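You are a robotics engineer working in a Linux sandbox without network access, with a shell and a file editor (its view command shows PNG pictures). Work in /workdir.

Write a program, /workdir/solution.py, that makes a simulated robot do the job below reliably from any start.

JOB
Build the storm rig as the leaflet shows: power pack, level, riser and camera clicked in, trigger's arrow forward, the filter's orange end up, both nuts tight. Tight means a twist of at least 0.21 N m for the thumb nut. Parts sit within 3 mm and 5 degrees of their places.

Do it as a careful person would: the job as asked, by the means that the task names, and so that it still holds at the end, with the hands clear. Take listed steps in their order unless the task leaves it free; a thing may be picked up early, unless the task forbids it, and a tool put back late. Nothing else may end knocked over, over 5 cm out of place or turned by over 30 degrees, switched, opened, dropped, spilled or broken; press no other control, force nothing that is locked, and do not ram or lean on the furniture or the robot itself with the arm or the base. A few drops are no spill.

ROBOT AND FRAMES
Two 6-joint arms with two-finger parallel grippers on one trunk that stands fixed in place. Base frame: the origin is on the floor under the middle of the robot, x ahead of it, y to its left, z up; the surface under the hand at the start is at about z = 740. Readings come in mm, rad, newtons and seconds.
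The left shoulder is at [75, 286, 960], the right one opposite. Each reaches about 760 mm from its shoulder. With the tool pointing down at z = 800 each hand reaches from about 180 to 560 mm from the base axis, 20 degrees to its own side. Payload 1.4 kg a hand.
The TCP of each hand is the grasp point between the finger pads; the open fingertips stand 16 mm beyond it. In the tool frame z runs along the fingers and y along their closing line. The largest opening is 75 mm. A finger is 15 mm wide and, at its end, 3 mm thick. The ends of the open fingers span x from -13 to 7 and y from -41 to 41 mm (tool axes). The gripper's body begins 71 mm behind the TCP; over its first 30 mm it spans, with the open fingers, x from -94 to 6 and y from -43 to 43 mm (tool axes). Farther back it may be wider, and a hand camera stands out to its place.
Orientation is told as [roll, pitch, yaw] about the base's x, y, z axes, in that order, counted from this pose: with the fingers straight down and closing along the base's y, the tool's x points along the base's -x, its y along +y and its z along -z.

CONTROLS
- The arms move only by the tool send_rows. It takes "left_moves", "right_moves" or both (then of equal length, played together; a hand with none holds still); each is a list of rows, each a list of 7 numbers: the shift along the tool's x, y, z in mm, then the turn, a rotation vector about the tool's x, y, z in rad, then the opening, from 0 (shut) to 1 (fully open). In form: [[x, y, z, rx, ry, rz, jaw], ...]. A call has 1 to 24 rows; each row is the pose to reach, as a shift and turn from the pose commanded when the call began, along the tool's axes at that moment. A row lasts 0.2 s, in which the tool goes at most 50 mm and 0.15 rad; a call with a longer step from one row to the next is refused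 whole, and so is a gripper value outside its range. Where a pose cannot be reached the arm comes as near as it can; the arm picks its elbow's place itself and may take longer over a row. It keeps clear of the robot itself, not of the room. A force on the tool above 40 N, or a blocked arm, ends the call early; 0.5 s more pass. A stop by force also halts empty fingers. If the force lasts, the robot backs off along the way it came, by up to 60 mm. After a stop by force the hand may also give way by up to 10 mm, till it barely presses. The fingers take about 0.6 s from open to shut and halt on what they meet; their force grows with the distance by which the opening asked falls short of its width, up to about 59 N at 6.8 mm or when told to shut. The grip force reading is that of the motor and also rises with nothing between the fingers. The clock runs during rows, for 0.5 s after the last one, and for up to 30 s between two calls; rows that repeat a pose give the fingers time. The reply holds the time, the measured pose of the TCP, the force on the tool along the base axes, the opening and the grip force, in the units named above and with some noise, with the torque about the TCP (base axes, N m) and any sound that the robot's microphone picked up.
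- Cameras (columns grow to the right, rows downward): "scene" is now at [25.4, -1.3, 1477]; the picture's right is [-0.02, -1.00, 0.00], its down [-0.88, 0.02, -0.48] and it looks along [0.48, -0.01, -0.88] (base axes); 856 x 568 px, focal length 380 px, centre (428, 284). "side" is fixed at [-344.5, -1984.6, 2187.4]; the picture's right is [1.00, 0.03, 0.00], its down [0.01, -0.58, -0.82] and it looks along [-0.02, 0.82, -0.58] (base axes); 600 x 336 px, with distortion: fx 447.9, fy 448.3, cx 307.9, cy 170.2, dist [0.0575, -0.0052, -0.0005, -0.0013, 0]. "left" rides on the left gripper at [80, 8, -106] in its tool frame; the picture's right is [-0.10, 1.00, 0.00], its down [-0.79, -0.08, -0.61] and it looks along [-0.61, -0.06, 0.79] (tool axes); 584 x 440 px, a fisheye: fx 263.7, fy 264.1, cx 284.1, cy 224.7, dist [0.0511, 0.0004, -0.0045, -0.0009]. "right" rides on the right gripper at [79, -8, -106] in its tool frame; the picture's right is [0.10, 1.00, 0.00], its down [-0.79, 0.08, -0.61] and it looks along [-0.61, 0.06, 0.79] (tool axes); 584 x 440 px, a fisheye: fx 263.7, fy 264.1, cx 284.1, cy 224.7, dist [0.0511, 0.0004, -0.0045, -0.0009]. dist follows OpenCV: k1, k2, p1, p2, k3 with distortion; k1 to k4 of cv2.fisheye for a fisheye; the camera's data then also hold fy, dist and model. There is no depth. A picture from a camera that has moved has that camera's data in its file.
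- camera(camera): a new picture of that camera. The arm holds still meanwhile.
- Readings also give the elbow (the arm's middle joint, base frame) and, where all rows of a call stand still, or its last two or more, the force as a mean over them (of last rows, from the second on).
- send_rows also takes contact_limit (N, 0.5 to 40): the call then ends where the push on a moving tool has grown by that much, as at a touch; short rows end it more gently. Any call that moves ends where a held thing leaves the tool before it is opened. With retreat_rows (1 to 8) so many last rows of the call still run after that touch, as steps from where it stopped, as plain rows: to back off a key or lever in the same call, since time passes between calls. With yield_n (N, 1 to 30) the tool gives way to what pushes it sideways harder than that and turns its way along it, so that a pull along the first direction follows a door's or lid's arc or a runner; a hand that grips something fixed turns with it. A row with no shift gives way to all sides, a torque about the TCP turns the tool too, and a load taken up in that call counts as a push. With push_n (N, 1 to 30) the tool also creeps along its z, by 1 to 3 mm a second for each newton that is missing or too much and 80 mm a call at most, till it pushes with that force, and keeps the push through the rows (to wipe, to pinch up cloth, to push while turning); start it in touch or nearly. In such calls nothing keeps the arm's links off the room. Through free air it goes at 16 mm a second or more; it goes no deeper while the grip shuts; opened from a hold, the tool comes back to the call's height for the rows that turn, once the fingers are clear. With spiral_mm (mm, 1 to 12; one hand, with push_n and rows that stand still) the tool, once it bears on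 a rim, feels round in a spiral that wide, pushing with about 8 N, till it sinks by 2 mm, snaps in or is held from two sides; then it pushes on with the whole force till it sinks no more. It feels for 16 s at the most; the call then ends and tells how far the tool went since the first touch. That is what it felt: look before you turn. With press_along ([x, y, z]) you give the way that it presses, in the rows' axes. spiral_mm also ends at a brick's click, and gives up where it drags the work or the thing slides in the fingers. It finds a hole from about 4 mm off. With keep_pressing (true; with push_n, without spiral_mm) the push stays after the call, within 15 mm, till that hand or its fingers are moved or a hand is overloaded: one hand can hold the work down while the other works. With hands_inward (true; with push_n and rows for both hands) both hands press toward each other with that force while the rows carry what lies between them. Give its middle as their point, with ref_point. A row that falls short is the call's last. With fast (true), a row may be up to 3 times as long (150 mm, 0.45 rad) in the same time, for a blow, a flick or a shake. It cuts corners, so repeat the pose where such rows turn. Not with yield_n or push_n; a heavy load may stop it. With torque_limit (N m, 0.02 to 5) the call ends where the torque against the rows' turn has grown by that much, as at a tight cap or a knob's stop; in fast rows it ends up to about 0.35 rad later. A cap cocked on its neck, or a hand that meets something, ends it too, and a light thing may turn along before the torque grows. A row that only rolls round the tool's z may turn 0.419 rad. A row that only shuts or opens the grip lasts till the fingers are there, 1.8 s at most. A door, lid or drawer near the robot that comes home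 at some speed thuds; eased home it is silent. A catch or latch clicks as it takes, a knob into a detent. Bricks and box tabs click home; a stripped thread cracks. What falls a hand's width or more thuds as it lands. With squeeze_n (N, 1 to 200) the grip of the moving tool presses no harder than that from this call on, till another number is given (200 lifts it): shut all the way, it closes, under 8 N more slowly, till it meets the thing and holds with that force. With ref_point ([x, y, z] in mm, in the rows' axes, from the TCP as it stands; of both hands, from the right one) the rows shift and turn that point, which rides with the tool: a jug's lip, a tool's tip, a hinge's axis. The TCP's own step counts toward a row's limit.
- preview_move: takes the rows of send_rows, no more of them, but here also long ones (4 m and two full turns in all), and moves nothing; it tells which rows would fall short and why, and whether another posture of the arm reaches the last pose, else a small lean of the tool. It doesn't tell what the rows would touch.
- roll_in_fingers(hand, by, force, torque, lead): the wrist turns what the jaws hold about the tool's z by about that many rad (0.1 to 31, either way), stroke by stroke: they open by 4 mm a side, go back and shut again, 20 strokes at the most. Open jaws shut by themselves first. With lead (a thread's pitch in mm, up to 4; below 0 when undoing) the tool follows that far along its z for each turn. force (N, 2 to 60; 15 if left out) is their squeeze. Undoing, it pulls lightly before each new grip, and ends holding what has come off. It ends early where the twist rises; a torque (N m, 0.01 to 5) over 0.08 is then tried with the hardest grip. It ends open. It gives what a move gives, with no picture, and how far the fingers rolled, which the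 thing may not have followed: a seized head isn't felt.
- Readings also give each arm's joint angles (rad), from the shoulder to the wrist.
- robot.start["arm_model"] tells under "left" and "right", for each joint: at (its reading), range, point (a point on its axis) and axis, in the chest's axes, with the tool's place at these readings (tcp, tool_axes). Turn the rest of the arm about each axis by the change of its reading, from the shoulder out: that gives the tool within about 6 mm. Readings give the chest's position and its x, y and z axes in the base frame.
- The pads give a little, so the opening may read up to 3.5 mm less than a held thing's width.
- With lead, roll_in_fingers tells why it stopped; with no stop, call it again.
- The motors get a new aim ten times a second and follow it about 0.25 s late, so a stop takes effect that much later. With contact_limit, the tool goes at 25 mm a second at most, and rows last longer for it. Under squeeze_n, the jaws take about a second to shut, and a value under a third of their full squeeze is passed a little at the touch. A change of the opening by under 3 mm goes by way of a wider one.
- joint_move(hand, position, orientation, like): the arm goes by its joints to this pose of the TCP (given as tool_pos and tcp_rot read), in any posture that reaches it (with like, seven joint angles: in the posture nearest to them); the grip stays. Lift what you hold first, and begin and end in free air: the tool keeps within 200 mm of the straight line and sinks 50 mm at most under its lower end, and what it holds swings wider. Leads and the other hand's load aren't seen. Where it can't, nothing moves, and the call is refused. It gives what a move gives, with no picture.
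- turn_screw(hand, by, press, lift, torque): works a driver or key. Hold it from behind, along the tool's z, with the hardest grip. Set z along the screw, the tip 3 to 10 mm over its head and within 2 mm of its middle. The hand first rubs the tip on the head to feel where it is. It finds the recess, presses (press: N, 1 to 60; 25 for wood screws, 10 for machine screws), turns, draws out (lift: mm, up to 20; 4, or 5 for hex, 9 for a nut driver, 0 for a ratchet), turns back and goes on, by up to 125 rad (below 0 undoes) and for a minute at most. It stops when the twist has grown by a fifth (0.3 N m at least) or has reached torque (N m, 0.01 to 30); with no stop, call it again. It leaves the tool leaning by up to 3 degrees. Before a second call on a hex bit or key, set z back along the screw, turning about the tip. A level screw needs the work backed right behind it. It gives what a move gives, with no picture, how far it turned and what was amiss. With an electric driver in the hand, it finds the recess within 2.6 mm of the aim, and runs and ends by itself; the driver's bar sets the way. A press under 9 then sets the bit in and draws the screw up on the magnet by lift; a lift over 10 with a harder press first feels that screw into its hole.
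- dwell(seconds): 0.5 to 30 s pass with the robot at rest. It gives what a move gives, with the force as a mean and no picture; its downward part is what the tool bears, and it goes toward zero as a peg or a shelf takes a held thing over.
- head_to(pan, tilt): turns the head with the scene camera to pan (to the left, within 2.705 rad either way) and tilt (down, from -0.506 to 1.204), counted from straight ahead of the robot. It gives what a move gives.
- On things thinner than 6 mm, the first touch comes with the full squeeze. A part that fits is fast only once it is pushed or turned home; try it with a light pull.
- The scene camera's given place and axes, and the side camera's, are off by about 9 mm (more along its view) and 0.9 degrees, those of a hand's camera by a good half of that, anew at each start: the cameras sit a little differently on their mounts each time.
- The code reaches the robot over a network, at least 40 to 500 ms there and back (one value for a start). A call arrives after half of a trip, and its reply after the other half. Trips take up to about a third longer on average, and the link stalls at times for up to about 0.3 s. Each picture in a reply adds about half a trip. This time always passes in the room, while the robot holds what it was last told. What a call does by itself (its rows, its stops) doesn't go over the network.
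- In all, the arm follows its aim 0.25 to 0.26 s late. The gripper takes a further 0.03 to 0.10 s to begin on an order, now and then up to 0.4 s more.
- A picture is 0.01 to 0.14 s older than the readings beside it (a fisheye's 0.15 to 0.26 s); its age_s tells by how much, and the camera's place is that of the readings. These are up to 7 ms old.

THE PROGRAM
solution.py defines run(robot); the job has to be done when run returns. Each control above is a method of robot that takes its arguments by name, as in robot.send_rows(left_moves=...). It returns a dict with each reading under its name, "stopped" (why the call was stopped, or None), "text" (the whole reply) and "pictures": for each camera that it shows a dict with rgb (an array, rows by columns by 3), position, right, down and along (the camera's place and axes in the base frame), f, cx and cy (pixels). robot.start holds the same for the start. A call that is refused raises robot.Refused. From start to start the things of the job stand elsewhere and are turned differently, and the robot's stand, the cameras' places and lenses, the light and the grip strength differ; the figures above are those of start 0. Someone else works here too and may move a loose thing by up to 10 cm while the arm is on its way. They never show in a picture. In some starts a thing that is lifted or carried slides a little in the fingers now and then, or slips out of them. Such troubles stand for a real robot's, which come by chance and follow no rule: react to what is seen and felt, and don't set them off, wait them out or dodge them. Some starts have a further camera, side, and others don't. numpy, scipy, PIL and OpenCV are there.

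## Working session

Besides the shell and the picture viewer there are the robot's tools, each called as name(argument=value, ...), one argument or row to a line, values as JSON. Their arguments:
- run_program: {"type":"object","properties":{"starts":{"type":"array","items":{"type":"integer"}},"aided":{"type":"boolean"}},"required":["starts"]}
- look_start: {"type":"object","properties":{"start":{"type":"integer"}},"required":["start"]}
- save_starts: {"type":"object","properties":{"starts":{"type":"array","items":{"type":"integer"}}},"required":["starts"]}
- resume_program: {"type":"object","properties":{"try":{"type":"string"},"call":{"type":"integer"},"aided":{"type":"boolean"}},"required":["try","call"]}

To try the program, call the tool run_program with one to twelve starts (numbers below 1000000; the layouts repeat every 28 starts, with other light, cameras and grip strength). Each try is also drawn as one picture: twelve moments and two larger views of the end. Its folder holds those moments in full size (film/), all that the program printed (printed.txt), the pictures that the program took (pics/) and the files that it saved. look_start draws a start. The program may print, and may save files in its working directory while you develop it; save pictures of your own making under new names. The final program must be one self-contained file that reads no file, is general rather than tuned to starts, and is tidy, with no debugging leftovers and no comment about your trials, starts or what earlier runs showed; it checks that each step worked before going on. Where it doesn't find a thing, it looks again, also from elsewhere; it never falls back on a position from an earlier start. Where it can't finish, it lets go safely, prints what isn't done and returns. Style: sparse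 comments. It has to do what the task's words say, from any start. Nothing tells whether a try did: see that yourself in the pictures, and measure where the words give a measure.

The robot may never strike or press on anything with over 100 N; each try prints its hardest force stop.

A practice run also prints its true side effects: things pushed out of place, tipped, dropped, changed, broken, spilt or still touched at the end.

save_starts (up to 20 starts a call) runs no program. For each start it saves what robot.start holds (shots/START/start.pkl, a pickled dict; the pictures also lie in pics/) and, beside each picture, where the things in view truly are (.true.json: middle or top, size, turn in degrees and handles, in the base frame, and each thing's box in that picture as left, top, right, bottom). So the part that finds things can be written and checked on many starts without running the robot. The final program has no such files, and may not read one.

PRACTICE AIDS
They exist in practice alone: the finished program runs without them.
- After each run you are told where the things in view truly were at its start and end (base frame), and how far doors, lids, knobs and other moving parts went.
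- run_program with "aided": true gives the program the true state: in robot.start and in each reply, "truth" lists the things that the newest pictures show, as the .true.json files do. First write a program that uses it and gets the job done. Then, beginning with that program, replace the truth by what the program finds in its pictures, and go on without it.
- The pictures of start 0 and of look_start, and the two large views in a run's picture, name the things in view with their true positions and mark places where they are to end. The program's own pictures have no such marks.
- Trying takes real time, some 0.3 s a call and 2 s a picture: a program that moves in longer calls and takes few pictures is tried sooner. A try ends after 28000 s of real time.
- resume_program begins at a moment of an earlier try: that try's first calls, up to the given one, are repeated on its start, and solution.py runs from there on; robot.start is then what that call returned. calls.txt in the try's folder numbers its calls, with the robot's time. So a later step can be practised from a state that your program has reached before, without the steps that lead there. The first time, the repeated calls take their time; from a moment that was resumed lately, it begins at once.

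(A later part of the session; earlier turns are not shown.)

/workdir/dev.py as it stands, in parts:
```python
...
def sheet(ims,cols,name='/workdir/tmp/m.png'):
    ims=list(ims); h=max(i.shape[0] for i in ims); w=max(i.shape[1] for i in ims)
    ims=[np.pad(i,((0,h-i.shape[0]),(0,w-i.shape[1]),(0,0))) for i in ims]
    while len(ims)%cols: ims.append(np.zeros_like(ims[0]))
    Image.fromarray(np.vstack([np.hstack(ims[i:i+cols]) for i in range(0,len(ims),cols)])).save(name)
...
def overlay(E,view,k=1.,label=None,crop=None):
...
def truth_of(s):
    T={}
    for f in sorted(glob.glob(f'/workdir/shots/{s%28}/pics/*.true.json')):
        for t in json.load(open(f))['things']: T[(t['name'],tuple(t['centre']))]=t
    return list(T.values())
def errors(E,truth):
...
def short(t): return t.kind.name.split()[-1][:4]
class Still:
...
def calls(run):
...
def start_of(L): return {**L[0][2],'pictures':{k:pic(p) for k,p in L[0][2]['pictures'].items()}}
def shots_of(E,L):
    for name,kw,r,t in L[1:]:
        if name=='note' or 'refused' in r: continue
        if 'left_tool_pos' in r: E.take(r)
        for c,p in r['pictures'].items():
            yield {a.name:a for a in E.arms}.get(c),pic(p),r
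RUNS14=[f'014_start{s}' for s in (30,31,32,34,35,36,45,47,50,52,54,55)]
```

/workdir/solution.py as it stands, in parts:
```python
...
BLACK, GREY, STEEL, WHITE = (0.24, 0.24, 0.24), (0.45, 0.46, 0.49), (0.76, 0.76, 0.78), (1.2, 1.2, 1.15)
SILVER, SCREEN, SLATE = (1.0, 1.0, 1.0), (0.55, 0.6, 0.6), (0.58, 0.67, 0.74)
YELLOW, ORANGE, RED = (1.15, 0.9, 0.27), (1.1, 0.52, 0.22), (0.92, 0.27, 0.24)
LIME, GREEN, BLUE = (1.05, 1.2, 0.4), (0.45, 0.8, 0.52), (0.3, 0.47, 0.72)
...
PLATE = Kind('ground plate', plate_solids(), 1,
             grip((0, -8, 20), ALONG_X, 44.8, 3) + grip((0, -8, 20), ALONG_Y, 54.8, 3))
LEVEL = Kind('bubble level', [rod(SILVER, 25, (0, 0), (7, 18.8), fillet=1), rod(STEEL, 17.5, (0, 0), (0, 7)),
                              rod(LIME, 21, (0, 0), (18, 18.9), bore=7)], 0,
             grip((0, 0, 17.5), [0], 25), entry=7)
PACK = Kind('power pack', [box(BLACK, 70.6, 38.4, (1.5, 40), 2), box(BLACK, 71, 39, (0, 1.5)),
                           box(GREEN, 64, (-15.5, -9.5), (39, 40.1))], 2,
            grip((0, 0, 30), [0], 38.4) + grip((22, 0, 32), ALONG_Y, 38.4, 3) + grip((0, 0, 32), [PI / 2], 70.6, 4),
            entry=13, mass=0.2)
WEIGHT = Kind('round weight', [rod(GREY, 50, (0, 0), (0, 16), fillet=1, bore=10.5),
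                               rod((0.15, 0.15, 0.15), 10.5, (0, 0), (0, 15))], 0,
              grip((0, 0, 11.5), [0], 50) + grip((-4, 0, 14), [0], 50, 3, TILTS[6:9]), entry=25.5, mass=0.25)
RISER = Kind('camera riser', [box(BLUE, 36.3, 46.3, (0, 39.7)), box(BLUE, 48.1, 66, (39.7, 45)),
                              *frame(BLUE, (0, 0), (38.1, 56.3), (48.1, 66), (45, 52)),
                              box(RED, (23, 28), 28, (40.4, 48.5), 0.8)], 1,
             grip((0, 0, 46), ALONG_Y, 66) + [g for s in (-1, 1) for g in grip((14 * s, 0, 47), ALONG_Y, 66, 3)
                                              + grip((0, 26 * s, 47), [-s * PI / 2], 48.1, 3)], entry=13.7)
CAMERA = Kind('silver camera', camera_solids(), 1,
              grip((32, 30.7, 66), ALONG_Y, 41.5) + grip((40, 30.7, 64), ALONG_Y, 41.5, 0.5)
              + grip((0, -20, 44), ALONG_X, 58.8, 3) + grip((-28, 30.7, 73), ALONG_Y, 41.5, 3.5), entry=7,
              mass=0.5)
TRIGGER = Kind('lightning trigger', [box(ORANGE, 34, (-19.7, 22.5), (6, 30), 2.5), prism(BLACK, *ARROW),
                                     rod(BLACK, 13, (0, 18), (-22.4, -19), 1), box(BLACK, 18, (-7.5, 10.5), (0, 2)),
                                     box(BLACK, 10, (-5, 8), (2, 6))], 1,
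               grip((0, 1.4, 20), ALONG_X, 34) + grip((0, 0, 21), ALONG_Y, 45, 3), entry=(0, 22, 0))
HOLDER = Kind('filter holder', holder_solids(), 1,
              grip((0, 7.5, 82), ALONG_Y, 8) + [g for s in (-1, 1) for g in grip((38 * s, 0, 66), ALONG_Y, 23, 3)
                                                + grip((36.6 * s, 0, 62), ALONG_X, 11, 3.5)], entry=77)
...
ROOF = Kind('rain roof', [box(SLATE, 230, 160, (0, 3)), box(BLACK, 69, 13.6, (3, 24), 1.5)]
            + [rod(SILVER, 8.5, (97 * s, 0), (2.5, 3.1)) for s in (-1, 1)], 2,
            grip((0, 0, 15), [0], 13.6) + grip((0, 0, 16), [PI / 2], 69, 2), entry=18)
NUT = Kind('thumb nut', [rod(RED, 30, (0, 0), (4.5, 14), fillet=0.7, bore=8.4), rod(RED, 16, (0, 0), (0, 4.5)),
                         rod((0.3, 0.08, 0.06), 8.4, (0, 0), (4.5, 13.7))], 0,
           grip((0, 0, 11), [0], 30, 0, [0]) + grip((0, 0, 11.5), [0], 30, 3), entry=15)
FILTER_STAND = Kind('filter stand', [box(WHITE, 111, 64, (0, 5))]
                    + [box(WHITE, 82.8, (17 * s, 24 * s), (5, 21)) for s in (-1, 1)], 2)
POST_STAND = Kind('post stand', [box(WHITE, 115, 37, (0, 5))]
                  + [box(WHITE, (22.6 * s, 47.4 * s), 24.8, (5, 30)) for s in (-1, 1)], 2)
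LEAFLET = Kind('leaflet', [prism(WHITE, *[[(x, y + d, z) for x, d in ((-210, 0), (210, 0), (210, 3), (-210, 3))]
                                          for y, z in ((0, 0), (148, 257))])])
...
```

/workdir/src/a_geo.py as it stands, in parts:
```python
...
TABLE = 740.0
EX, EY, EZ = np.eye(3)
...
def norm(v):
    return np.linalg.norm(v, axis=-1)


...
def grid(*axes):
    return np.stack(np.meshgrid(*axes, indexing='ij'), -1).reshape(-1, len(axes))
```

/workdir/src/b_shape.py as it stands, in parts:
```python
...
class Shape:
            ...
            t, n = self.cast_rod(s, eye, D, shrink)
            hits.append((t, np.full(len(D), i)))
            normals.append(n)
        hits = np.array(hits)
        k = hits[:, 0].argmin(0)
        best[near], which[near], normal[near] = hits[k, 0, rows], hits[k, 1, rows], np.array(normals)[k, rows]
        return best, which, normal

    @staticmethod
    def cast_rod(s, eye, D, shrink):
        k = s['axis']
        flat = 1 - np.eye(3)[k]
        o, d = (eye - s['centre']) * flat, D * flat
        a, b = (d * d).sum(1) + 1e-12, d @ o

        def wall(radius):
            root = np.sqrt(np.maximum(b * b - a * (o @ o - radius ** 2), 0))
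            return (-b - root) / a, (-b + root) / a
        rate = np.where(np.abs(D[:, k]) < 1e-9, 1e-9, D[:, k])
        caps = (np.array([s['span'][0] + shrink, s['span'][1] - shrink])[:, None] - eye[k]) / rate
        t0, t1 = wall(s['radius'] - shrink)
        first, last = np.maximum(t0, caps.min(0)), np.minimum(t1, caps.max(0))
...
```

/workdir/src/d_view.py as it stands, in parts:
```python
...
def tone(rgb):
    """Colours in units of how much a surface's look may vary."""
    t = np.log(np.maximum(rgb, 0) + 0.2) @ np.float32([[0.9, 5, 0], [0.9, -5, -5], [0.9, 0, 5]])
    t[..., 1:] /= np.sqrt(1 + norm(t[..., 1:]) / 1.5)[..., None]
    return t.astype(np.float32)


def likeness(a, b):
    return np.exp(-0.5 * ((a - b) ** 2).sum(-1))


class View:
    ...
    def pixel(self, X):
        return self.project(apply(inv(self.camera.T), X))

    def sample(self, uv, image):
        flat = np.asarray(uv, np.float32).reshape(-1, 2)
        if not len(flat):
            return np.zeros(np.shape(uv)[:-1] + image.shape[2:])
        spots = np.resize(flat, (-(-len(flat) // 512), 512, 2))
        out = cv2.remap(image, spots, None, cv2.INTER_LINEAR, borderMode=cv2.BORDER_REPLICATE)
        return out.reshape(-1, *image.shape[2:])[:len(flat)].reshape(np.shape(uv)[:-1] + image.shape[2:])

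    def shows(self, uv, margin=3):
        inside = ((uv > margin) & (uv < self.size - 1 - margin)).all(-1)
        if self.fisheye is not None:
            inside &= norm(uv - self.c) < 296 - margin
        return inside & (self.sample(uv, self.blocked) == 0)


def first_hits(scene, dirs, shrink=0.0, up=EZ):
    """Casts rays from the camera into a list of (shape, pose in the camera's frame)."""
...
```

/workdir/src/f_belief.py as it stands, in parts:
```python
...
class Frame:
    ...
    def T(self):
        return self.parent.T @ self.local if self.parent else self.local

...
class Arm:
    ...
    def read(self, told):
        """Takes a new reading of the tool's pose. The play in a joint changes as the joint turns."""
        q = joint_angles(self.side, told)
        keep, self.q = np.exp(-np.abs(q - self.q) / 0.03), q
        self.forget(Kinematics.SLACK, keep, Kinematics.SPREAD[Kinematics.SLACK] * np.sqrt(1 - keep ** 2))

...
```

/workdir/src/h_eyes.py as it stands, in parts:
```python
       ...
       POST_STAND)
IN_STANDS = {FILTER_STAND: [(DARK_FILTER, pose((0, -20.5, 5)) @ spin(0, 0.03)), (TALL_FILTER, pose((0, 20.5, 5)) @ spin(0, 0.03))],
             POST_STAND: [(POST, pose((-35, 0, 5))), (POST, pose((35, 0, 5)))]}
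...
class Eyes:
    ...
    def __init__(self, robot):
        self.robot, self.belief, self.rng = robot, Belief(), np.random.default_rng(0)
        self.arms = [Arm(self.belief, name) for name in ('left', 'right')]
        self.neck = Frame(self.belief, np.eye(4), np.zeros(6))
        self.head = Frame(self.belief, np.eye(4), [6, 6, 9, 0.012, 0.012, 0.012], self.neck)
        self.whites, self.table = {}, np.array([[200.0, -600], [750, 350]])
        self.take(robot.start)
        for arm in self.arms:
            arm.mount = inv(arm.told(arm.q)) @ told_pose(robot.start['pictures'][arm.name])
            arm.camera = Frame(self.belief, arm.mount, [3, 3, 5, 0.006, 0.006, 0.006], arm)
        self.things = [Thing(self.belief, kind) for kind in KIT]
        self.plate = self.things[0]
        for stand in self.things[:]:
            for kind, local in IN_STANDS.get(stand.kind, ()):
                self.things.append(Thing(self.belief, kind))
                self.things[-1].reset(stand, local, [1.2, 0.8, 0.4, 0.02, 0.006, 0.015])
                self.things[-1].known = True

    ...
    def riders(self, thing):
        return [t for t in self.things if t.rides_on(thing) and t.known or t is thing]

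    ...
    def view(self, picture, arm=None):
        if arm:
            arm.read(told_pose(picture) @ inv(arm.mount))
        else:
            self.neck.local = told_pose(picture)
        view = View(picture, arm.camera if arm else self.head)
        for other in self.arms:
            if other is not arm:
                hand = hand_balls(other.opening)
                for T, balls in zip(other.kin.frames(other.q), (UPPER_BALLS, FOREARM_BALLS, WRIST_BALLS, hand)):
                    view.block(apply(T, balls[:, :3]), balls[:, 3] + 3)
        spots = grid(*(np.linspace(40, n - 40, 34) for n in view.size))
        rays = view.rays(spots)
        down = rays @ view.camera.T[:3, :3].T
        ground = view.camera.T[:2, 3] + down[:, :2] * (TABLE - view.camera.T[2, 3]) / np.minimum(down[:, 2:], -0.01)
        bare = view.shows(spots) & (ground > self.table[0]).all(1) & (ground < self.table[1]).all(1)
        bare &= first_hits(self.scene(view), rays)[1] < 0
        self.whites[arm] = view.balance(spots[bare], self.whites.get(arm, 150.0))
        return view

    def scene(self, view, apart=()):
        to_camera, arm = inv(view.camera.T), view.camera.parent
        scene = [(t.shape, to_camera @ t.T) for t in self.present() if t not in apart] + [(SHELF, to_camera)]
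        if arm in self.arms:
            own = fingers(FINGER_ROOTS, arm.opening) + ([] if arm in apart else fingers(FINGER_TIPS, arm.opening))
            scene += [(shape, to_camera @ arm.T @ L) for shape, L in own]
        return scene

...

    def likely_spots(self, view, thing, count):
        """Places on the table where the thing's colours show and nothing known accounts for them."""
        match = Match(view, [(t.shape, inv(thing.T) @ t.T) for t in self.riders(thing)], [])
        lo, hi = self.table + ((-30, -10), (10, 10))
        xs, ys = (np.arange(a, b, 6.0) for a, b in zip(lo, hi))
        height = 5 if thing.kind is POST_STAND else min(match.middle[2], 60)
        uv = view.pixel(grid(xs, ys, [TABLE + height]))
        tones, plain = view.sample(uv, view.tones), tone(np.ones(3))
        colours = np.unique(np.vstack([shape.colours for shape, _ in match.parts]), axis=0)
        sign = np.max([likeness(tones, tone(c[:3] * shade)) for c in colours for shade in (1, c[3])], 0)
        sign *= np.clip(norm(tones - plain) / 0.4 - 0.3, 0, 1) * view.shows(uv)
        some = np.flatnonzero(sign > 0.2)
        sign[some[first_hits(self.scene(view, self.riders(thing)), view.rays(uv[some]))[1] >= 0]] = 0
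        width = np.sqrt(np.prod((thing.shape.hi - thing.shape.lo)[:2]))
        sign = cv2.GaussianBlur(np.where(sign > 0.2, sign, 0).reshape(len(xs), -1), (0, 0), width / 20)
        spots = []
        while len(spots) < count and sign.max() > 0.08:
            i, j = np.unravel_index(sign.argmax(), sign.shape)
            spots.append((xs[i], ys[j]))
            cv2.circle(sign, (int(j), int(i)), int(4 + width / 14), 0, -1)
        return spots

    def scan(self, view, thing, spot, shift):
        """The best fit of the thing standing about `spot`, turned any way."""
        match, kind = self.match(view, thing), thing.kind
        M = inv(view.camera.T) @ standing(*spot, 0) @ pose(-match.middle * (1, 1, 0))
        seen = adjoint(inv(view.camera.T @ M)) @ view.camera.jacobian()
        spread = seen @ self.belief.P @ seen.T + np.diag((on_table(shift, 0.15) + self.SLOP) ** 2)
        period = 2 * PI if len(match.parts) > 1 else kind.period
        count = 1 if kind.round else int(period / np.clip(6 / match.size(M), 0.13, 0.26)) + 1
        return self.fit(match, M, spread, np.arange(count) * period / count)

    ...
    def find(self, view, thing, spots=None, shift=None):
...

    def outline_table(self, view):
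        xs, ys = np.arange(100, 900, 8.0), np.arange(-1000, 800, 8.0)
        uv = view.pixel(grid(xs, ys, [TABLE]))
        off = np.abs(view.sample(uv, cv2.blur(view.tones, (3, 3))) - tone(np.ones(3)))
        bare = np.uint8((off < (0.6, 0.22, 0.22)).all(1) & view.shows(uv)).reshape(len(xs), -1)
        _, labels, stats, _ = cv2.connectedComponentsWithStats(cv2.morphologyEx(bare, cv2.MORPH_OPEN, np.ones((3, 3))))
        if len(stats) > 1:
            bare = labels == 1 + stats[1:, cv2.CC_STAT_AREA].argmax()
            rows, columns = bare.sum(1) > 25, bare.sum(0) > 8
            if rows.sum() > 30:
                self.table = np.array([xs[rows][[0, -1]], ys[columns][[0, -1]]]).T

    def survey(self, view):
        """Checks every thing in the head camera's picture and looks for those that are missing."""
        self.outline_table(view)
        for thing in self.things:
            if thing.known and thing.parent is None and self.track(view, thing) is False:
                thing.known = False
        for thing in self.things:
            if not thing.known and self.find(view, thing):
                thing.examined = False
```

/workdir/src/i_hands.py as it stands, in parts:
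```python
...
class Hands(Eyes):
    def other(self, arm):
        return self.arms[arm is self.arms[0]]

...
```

View /workdir/start0/pics/000_scene.png

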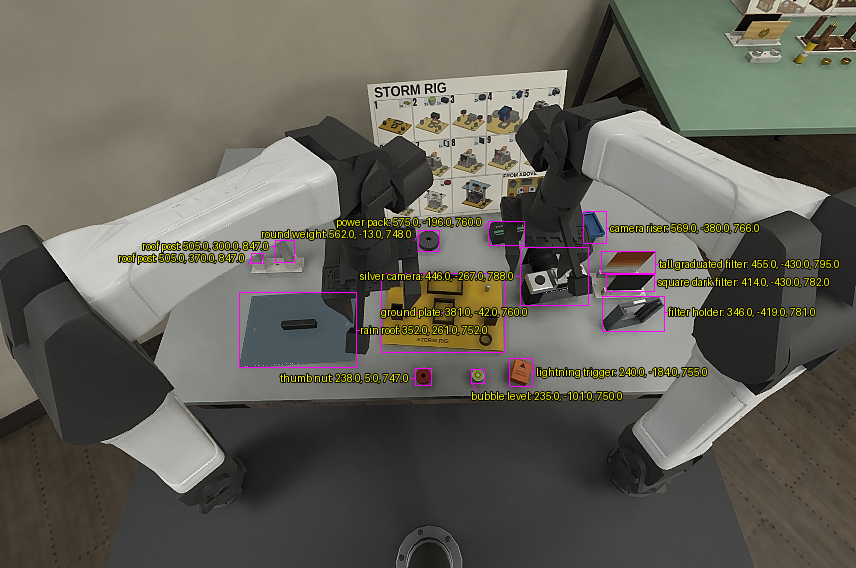

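```bash
cd /workdir && cat > tmp/surv.py <<'EOF'
exec(open('dev.py').read())
ims=[]
for run in RUNS14[int(sys.argv[1]):int(sys.argv[2])]:
    s=int(run[9:]); L=calls(run); E=Hands(Still(start_of(L)))
    arm,p,r=next(shots_of(E,L))
    t0=time.time(); v=E.view(p); E.outline_table(v); o=[]
    for t in E.things:
        if not t.known: t1=time.time(); E.find(v,t); o.append(f'{short(t)}{E.dbg:.2f}')
    er=errors(E,truth_of(s)); 
    print(s,f'{time.time()-t0:.1f}s',E.table.ravel(),' '.join(o)); print('   bad:',[(short(t),e if e is None else e.round()) for t,e in er.items() if e is None or norm(e[:2])>30 or abs(e[3])>15])
    ims.append(overlay(E,v,1.2,s,(130,30,830,440)))
sheet(ims,2,f'tmp/m{sys.argv[3]}.png')
EOF
python tmp/surv.py 0 6 1 > tmp/o1.txt 2>&1 & python tmp/surv.py 6 12 2 > tmp/o2.txt 2>&1; wait; cat tmp/o1.txt tmp/o2.txt
```

```text
30 14.3s [ 260. -688.  892.  488.] plat0.91 roof0.98 leaf0.89 came0.78 stan0.45 pack0.79 hold0.87 rise0.79 weig0.96 weig0.77 trig0.51 nut0.90 nut0.75 leve0.45 stan0.45
   bad: [('stan', None), ('trig', array([  -9.,    8.,    0., -179.])), ('leve', None), ('stan', None), ('filt', None), ('filt', None), ('post', None), ('post', None)]
31 12.6s [ 260. -808.  892.  408.] plat0.91 roof0.99 leaf0.89 came0.45 stan0.45 pack0.83 hold0.45 rise0.88 weig0.46 weig0.45 trig0.77 nut0.94 nut0.81 leve0.81 stan0.45
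   bad: [('came', None), ('stan', None), ('hold', None), ('weig', array([  43., -419.,   -0.,    0.])), ('weig', None), ('stan', None), ('filt', None), ('filt', None), ('post', None), ('post', None)]
32 16.2s [ 204. -640.  892.  576.] plat0.91 roof0.98 leaf0.90 came0.45 stan0.45 pack0.45 hold0.45 rise0.82 weig0.45 weig0.45 trig0.67 nut0.91 nut0.90 leve0.45 stan0.45
   bad: [('came', None), ('stan', None), ('pack', None), ('hold', None), ('weig', None), ('weig', None), ('leve', None), ('stan', None), ('filt', None), ('filt', None), ('post', None), ('post', None)]
34 13.6s [ 236. -600.  892.  592.] plat0.91 roof0.98 leaf0.89 came0.45 stan0.45 pack0.45 hold0.45 rise0.86 weig0.45 weig0.45 trig0.45 nut0.92 nut0.88 leve0.45 stan0.45
   bad: [('came', None), ('stan', None), ('pack', None), ('hold', None), ('weig', None), ('weig', None), ('trig', None), ('leve', None), ('stan', None), ('filt', None), ('filt', None), ('post', None), ('post', None)]
35 11.0s [ 292. -688.  892.  504.] plat0.92 roof0.99 leaf0.90 came0.75 stan0.45 pack0.78 hold0.82 rise0.83 weig0.95 weig0.93 trig0.90 nut0.85 nut0.88 leve0.45 stan0.45
   bad: [('stan', None), ('leve', None), ('stan', None), ('filt', None), ('filt', None), ('post', None), ('post', None)]
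36 15.3s [ 212. -280.  892.  536.] plat0.91 roof0.89 leaf0.90 came0.45 stan0.45 pack0.79 hold0.45 rise0.73 weig0.95 weig0.95 trig0.45 nut0.90 nut0.87 leve0.45 stan0.45
   bad: [('came', None), ('stan', None), ('hold', None), ('trig', None), ('leve', None), ('stan', None), ('filt', None), ('filt', None), ('post', None), ('post', None)]
45 14.6s [ 292. -760.  892.  432.] plat0.91 roof0.96 leaf0.90 came0.45 stan0.45 pack0.45 hold0.45 rise0.90 weig0.45 weig0.45 trig0.45 nut0.91 nut0.91 leve0.45 stan0.45
   bad: [('came', None), ('stan', None), ('pack', None), ('hold', None), ('weig', None), ('weig', None), ('trig', None), ('leve', None), ('stan', None), ('filt', None), ('filt', None), ('post', None), ('post', None)]
47 13.8s [ 188. -880.  844.  320.] plat0.89 roof0.96 leaf0.89 came0.45 stan0.45 pack0.71 hold0.83 rise0.83 weig0.95 weig0.45 trig0.45 nut0.91 nut0.45 leve0.45 stan0.45
   bad: [('came', None), ('stan', None), ('weig', None), ('trig', None), ('nut', None), ('leve', None), ('stan', None), ('filt', None), ('filt', None), ('post', None), ('post', None)]
50 16.0s [ 220. -840.  892.  344.] plat0.90 roof0.98 leaf0.73 came0.45 stan0.45 pack0.52 hold0.85 rise0.83 weig0.97 weig0.66 trig0.81 nut0.92 nut0.94 leve0.45 stan0.49
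   bad: [('came', None), ('stan', None), ('pack', array([ 126., -250.,    0.,  -26.])), ('rise', array([ 13.,  -1.,  -0., 179.])), ('leve', None), ('filt', None), ('filt', None), ('post', array([267., -83.,   0.,   2.])), ('post', array([337., -81.,  -0.,   2.]))]
52 11.0s [ 244. -648.  892.  544.] plat0.91 roof0.98 leaf0.88 came0.90 stan0.45 pack0.86 hold0.45 rise0.84 weig0.97 weig0.96 trig0.93 nut0.92 nut0.90 leve0.45 stan0.45
   bad: [('stan', None), ('hold', None), ('leve', None), ('stan', None), ('filt', None), ('filt', None), ('post', None), ('post', None)]
54 10.6s [ 308. -744.  892.  432.] plat0.89 roof0.99 leaf0.91 came0.75 stan0.45 pack0.45 hold0.45 rise0.87 weig0.93 weig0.95 trig0.45 nut0.87 nut0.84 leve0.45 stan0.85
   bad: [('stan', None), ('pack', None), ('hold', None), ('trig', None), ('leve', None), ('filt', None), ('filt', None)]
55 9.1s [ 308. -760.  892.  416.] plat0.91 roof0.99 leaf0.89 came0.85 stan0.74 pack0.84 hold0.82 rise0.83 weig0.84 weig0.96 trig0.92 nut0.93 nut0.86 leve0.45 stan0.87
   bad: [('leve', None)]
```

View /workdir/tmp/m1.png

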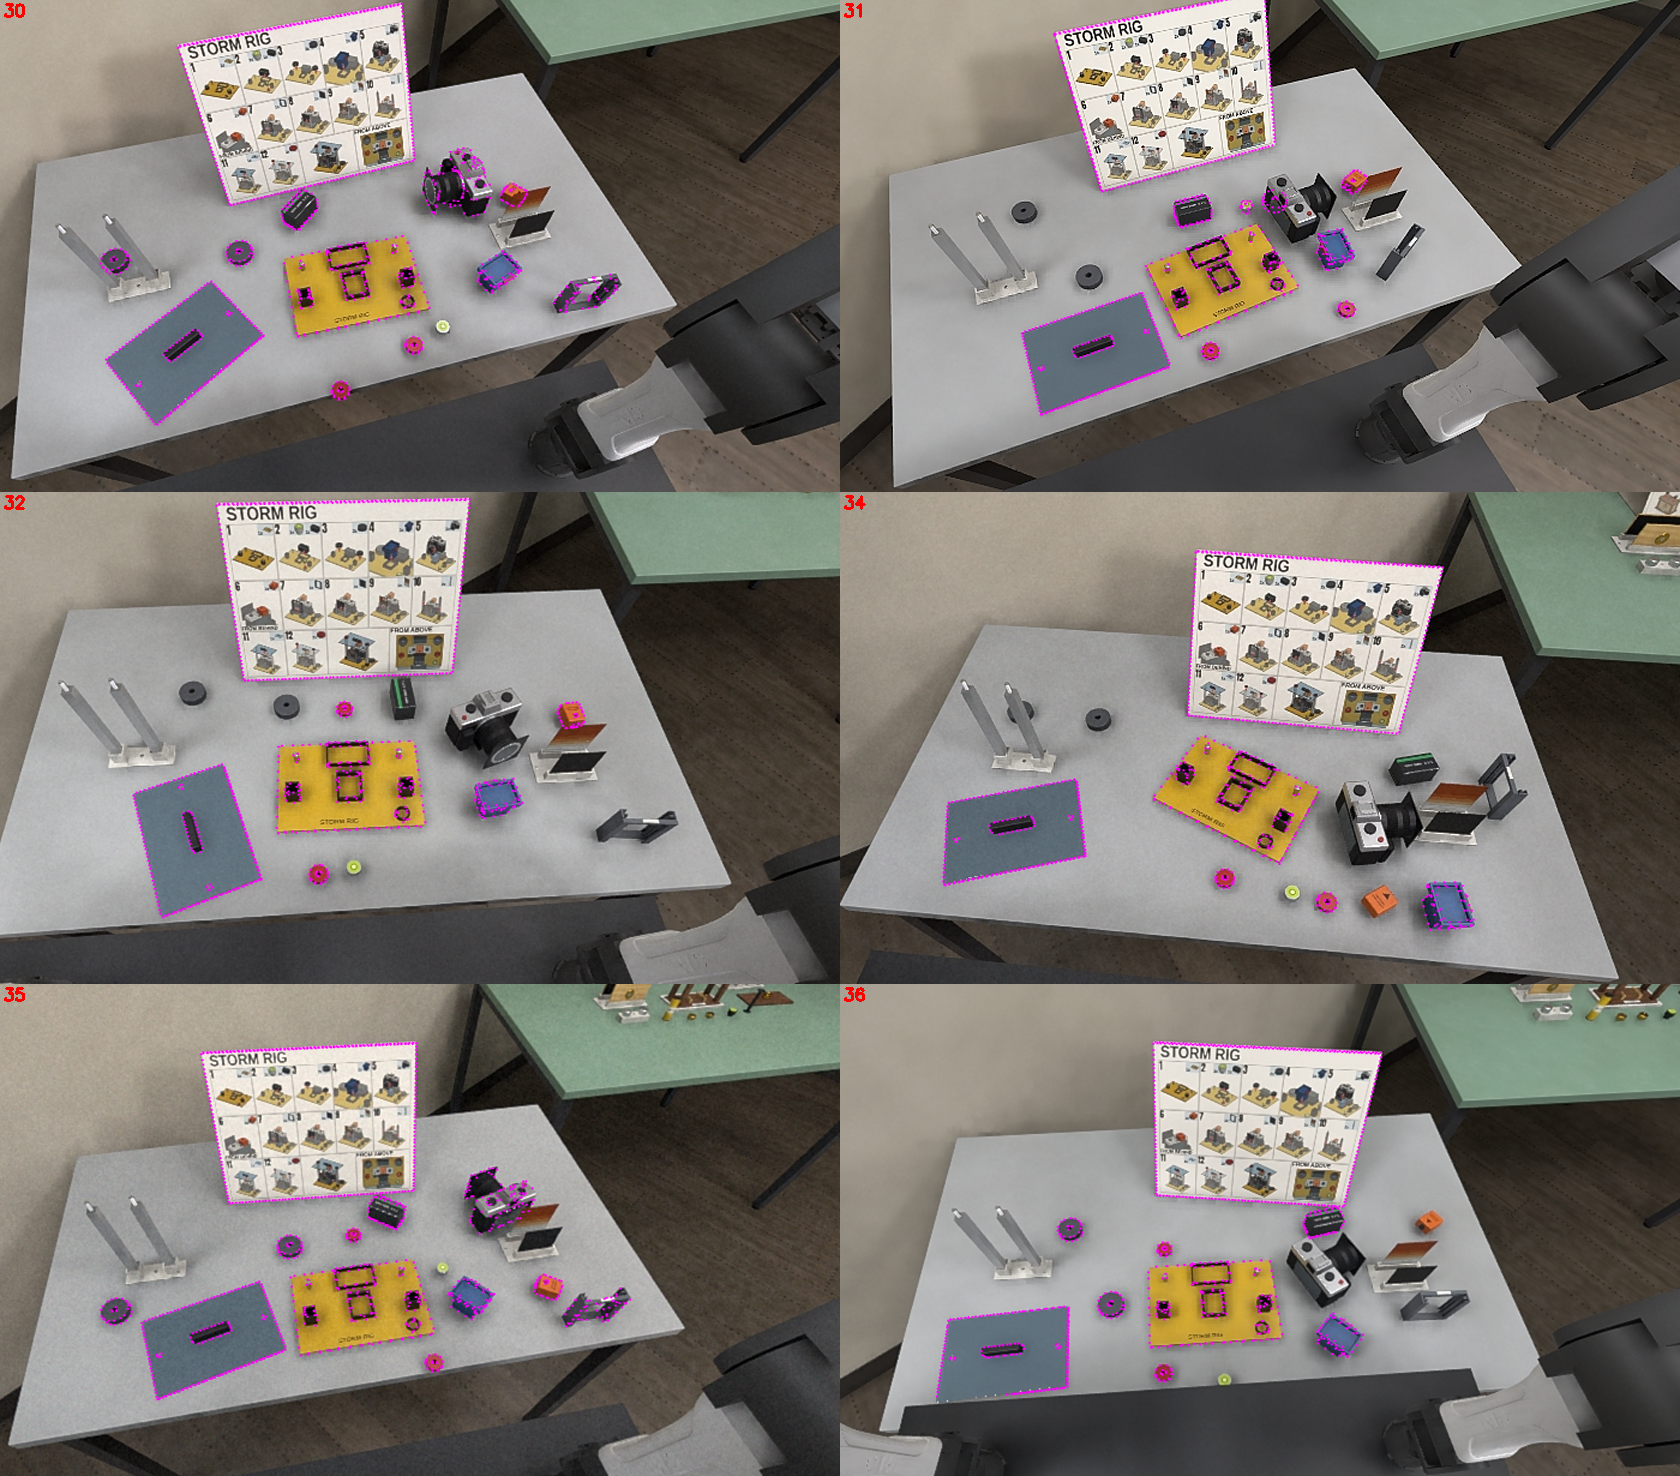

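```bash
cd /workdir && python - <<'EOF'
import re
s=open('src/h_eyes.py').read()
a=s.index("    def likely_spots"); b=s.index("    def scan(")
s=s[:a]+'''    def unexplained(self, view, apart=()):
        """A mask of the pixels that show the table's top or something on it that is not accounted for."""
        uv = grid(*(np.arange(1.5, n, 4) for n in view.size))
        rays = view.rays(uv)
        free = (first_hits(self.scene(view, apart), rays, -1.5)[1] < 0) & view.shows(uv)
        return cv2.resize(np.float32(free.reshape(len(np.unique(uv[:, 0])), -1).T), tuple(view.size)) > 0.9

    def likely_spots(self, view, thing, count):
        """Places on the table where the thing's telling colour shows and nothing known accounts for it."""
        colour, heights, width = CUES[thing.kind]
        xs, ys = (np.arange(a, b, 5.0) for a, b in zip(*self.table + ((-15,), (15,))))
        uv = view.pixel(grid(heights, xs, ys)[:, [1, 2, 0]] + TABLE * EZ)
        tones = view.sample(uv, view.tones)
        sign = np.max([likeness(tones, tone(np.multiply(colour[:3], shade))) for shade in (1, colour[3])], 0)
        sign *= np.clip(norm(tones - tone(np.ones(3))) / 0.15 - 0.5, 0, 1)
        sign *= view.sample(uv, np.float32(self.unexplained(view, self.riders(thing))))
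        if max(colour[:3]) < 0.6:
            ground = self.ground(view, uv)
            sign *= ((ground > self.table[0] + 10) & (ground < self.table[1] - 10)).all(1)
        sign = cv2.GaussianBlur(sign.reshape(len(heights), len(xs), -1).mean(0), (0, 0), width / 16)
        spots = []
        while len(spots) < count and sign.max() > 0.08:
            i, j = np.unravel_index(sign.argmax(), sign.shape)
            spots.append((xs[i], ys[j]))
            cv2.circle(sign, (int(j), int(i)), int(5 + width / 10), 0, -1)
        return spots

'''+s[b:]
a=s.index("    def outline_table"); b=s.index("    def survey(")
s=s[:a]+'''    def outline_table(self, view):
        """Finds the rectangle that takes in the most of the table's colour and the least of any other."""
        xs, ys = np.arange(120, 1050, 8.0), np.arange(-1000, 800, 8.0)
        uv = view.pixel(grid(xs, ys, [TABLE]))
        off = np.abs(view.sample(uv, cv2.blur(view.tones, (3, 3))) - tone(np.ones(3)))
        gain = ((off < (0.6, 0.2, 0.2)).all(1) - 0.5) * view.sample(uv, np.float32(self.unexplained(view)))
        gain, spans = gain.reshape(len(xs), -1), [slice(None), slice(None)]
        for axis in (1, 0, 1, 0):
            total = np.cumsum(gain[spans[0]].sum(0) + 0.1 if axis else gain[:, spans[1]].sum(1) + 0.1)
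            last = (total - np.minimum.accumulate(total)).argmax()
            spans[axis] = slice(total[:last + 1].argmin(), last + 1)
        if len(xs[spans[0]]) > 30 and len(ys[spans[1]]) > 60:
            self.table = np.array([xs[spans[0]][[0, -1]], ys[spans[1]][[0, -1]]]).T

'''+s[b:]
s=s.replace('''        rays = view.rays(spots)
        down = rays @ view.camera.T[:3, :3].T
        ground = view.camera.T[:2, 3] + down[:, :2] * (TABLE - view.camera.T[2, 3]) / np.minimum(down[:, 2:], -0.01)
''','''        ground = self.ground(view, spots)
''').replace("first_hits(self.scene(view), rays)[1] < 0","first_hits(self.scene(view), view.rays(spots))[1] < 0")
s=s.replace('''    def scene(self, view, apart=()):''','''    @staticmethod
    def ground(view, uv):
        eye, rays = view.camera.T[:3, 3], view.rays(uv) @ view.camera.T[:3, :3].T
        return eye[:2] + rays[:, :2] * (TABLE - eye[2]) / np.minimum(rays[:, 2:], -0.01)

    def scene(self, view, apart=()):''')
a=s.index("KIT = ("); b=s.index("IN_STANDS =")
s=s[:a]+'''# What gives a thing away: a colour, the heights at which it shows, and the width of that patch.
CUES = {PLATE: (YELLOW, [9], 200), ROOF: (SLATE, [3], 190), LEAFLET: (PAPER, [90, 130, 170], 250),
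        RISER: (BLUE, [35], 50), NUT: (RED, [10], 28), LEVEL: (LIME, [18], 18), TRIGGER: (ORANGE, [20], 36),
        FILTER_STAND: (AMBER, [85, 95], 40), CAMERA: (BLACK, [35], 100), PACK: (BLACK, [22], 50),
        WEIGHT: (GREY, [10], 48), HOLDER: (GREY, [15, 40, 65], 50), POST_STAND: (STEEL, [50, 80, 110, 140, 170], 14)}
KIT = [*CUES, WEIGHT, NUT]
'''+s[b:]
s=s.replace("for kind in KIT]","for kind in sorted(KIT, key=KIT.index)]")
open('src/h_eyes.py','w').write(s)
EOF
cat > tmp/surv.py <<'EOF'
exec(open('dev.py').read())
ims=[]
for run in RUNS14[int(sys.argv[1]):int(sys.argv[2])]:
    s=int(run[9:]); L=calls(run); E=Hands(Still(start_of(L)))
    arm,p,r=next(shots_of(E,L)); tr=truth_of(s)
    t0=time.time(); v=E.view(p); E.outline_table(v); o=[]
    for t in E.things:
        if not t.known:
            if t.kind is RISER: E.outline_table(v)
            names=[k.name for k,_ in IN_STANDS.get(t.kind,[(t.kind,0)])]
            P=np.array([u['centre'][:2] for u in tr if u['name'] in names]).reshape(-1,2)
            sp=E.likely_spots(v,t,4)
            d=[int(norm(P-x).min()) for x in sp] if len(P) else ''
            E.find(v,t); o.append(f'{short(t)}{E.dbg:.2f}'+(str(d) if E.dbg<.6 else ''))
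    er=errors(E,tr); 
    print(s,f'{time.time()-t0:.1f}s',E.table.ravel(),' '.join(o)); print('   bad:',[(short(t),e if e is None else e.round()) for t,e in er.items() if e is None or norm(e[:2])>30 or abs(e[3])>15])
    ims.append(overlay(E,v,1.2,s,(130,30,830,440)))
sheet(ims,2,f'tmp/m{sys.argv[3]}.png')
EOF
python tmp/surv.py 0 6 1 > tmp/o1.txt 2>&1 & python tmp/surv.py 6 12 2 > tmp/o2.txt 2>&1; wait; cat tmp/o1.txt tmp/o2.txt
```

```text
30 12.6s [ 240. -688.  920.  496.] plat0.91 roof0.98 leaf0.89 rise0.78 nut0.90 nut0.77 leve0.75 trig0.51[16, 42, 265, 239] stan0.78 came0.78 pack0.79 weig0.95 weig0.77 hold0.87 stan0.81
   bad: [('trig', array([  -8.,   10.,    0., -179.]))]
31 8.3s [ 232. -792.  920.  392.] plat0.91 roof0.99 leaf0.90 rise0.88 nut0.94 nut0.82 leve0.81 trig0.77 stan0.80 came0.87 pack0.84 weig0.95 weig0.96 hold0.86 stan0.85
   bad: []
32 11.2s [ 176. -640.  880.  544.] plat0.91 roof0.98 leaf0.90 rise0.82 nut0.90 nut0.91 leve0.80 trig0.69 stan0.74 came0.75 pack0.57[43, 402, 486, 7] weig0.95 weig0.96 hold0.85 stan0.86
   bad: []
34 7.6s [ 240. -600.  928.  584.] plat0.91 roof0.98 leaf0.89 rise0.86 nut0.93 nut0.88 leve0.81 trig0.92 stan0.61 came0.81 pack0.83 weig0.95 weig0.53[17, 769, 495, 768] hold0.90 stan0.85
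   bad: []
35 8.2s [ 288. -696.  968.  488.] plat0.92 roof0.99 leaf0.90 rise0.84 nut0.86 nut0.88 leve0.78 trig0.90 stan0.76 came0.79 pack0.79 weig0.95 weig0.94 hold0.81 stan0.82
   bad: []
36 9.0s [ 120. -648.  840.  536.] plat0.92 roof0.89 leaf0.89 rise0.71 nut0.88 nut0.90 leve0.65 trig0.85 stan0.71 came0.85 pack0.79 weig0.95 weig0.95 hold0.83 stan0.84
   bad: []
45 8.0s [ 280. -760.  960.  424.] plat0.91 roof0.96 leaf0.90 rise0.90 nut0.91 nut0.92 leve0.75 trig0.92 stan0.76 came0.86 pack0.82 weig0.95 weig0.96 hold0.84 stan0.45[212, 197, 234, 195]
   bad: [('hold', array([-27., -12.,   1.,  -1.])), ('stan', None), ('post', None), ('post', None)]
47 8.7s [ 120. -872.  816.  304.] plat0.89 roof0.96 leaf0.89 rise0.83 nut0.90 nut0.45[417, 448, 386, 589] leve0.81 trig0.45[236, 198, 244, 234] stan0.70 came0.83 pack0.70 weig0.96 weig0.97 hold0.81 stan0.90
   bad: [('nut', None), ('trig', None)]
50 9.4s [ 200. -848.  888.  336.] plat0.89 roof0.98 leaf0.86 rise0.83 nut0.91 nut0.95 leve0.76 trig0.81 stan0.55[13, 233, 243, 239] came0.87 pack0.63 weig0.96 weig0.64 hold0.85 stan0.88
   bad: []
52 8.7s [ 240. -648.  920.  536.] plat0.91 roof0.98 leaf0.88 rise0.84 nut0.92 nut0.90 leve0.86 trig0.93 stan0.69 came0.89 pack0.86 weig0.96 weig0.97 hold0.90 stan0.87
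   bad: []
54 10.4s [ 296. -744.  984.  440.] plat0.90 roof0.99 leaf0.85 rise0.86 nut0.83 nut0.87 leve0.81 trig0.84 stan0.75 came0.75 pack0.48[577, 33, 367, 371] weig0.93 weig0.95 hold0.49[851, 696, 718, 875] stan0.85
   bad: [('hold', array([ 71., 865.,   1., -27.]))]
55 10.1s [ 296. -760.  976.  424.] plat0.91 roof0.99 leaf0.89 rise0.82 nut0.92 nut0.86 leve0.78 trig0.93 stan0.76 came0.85 pack0.84 weig0.96 weig0.80 hold0.83 stan0.45[189, 216, 251, 182]
   bad: [('stan', None), ('post', None), ('post', None)]
```

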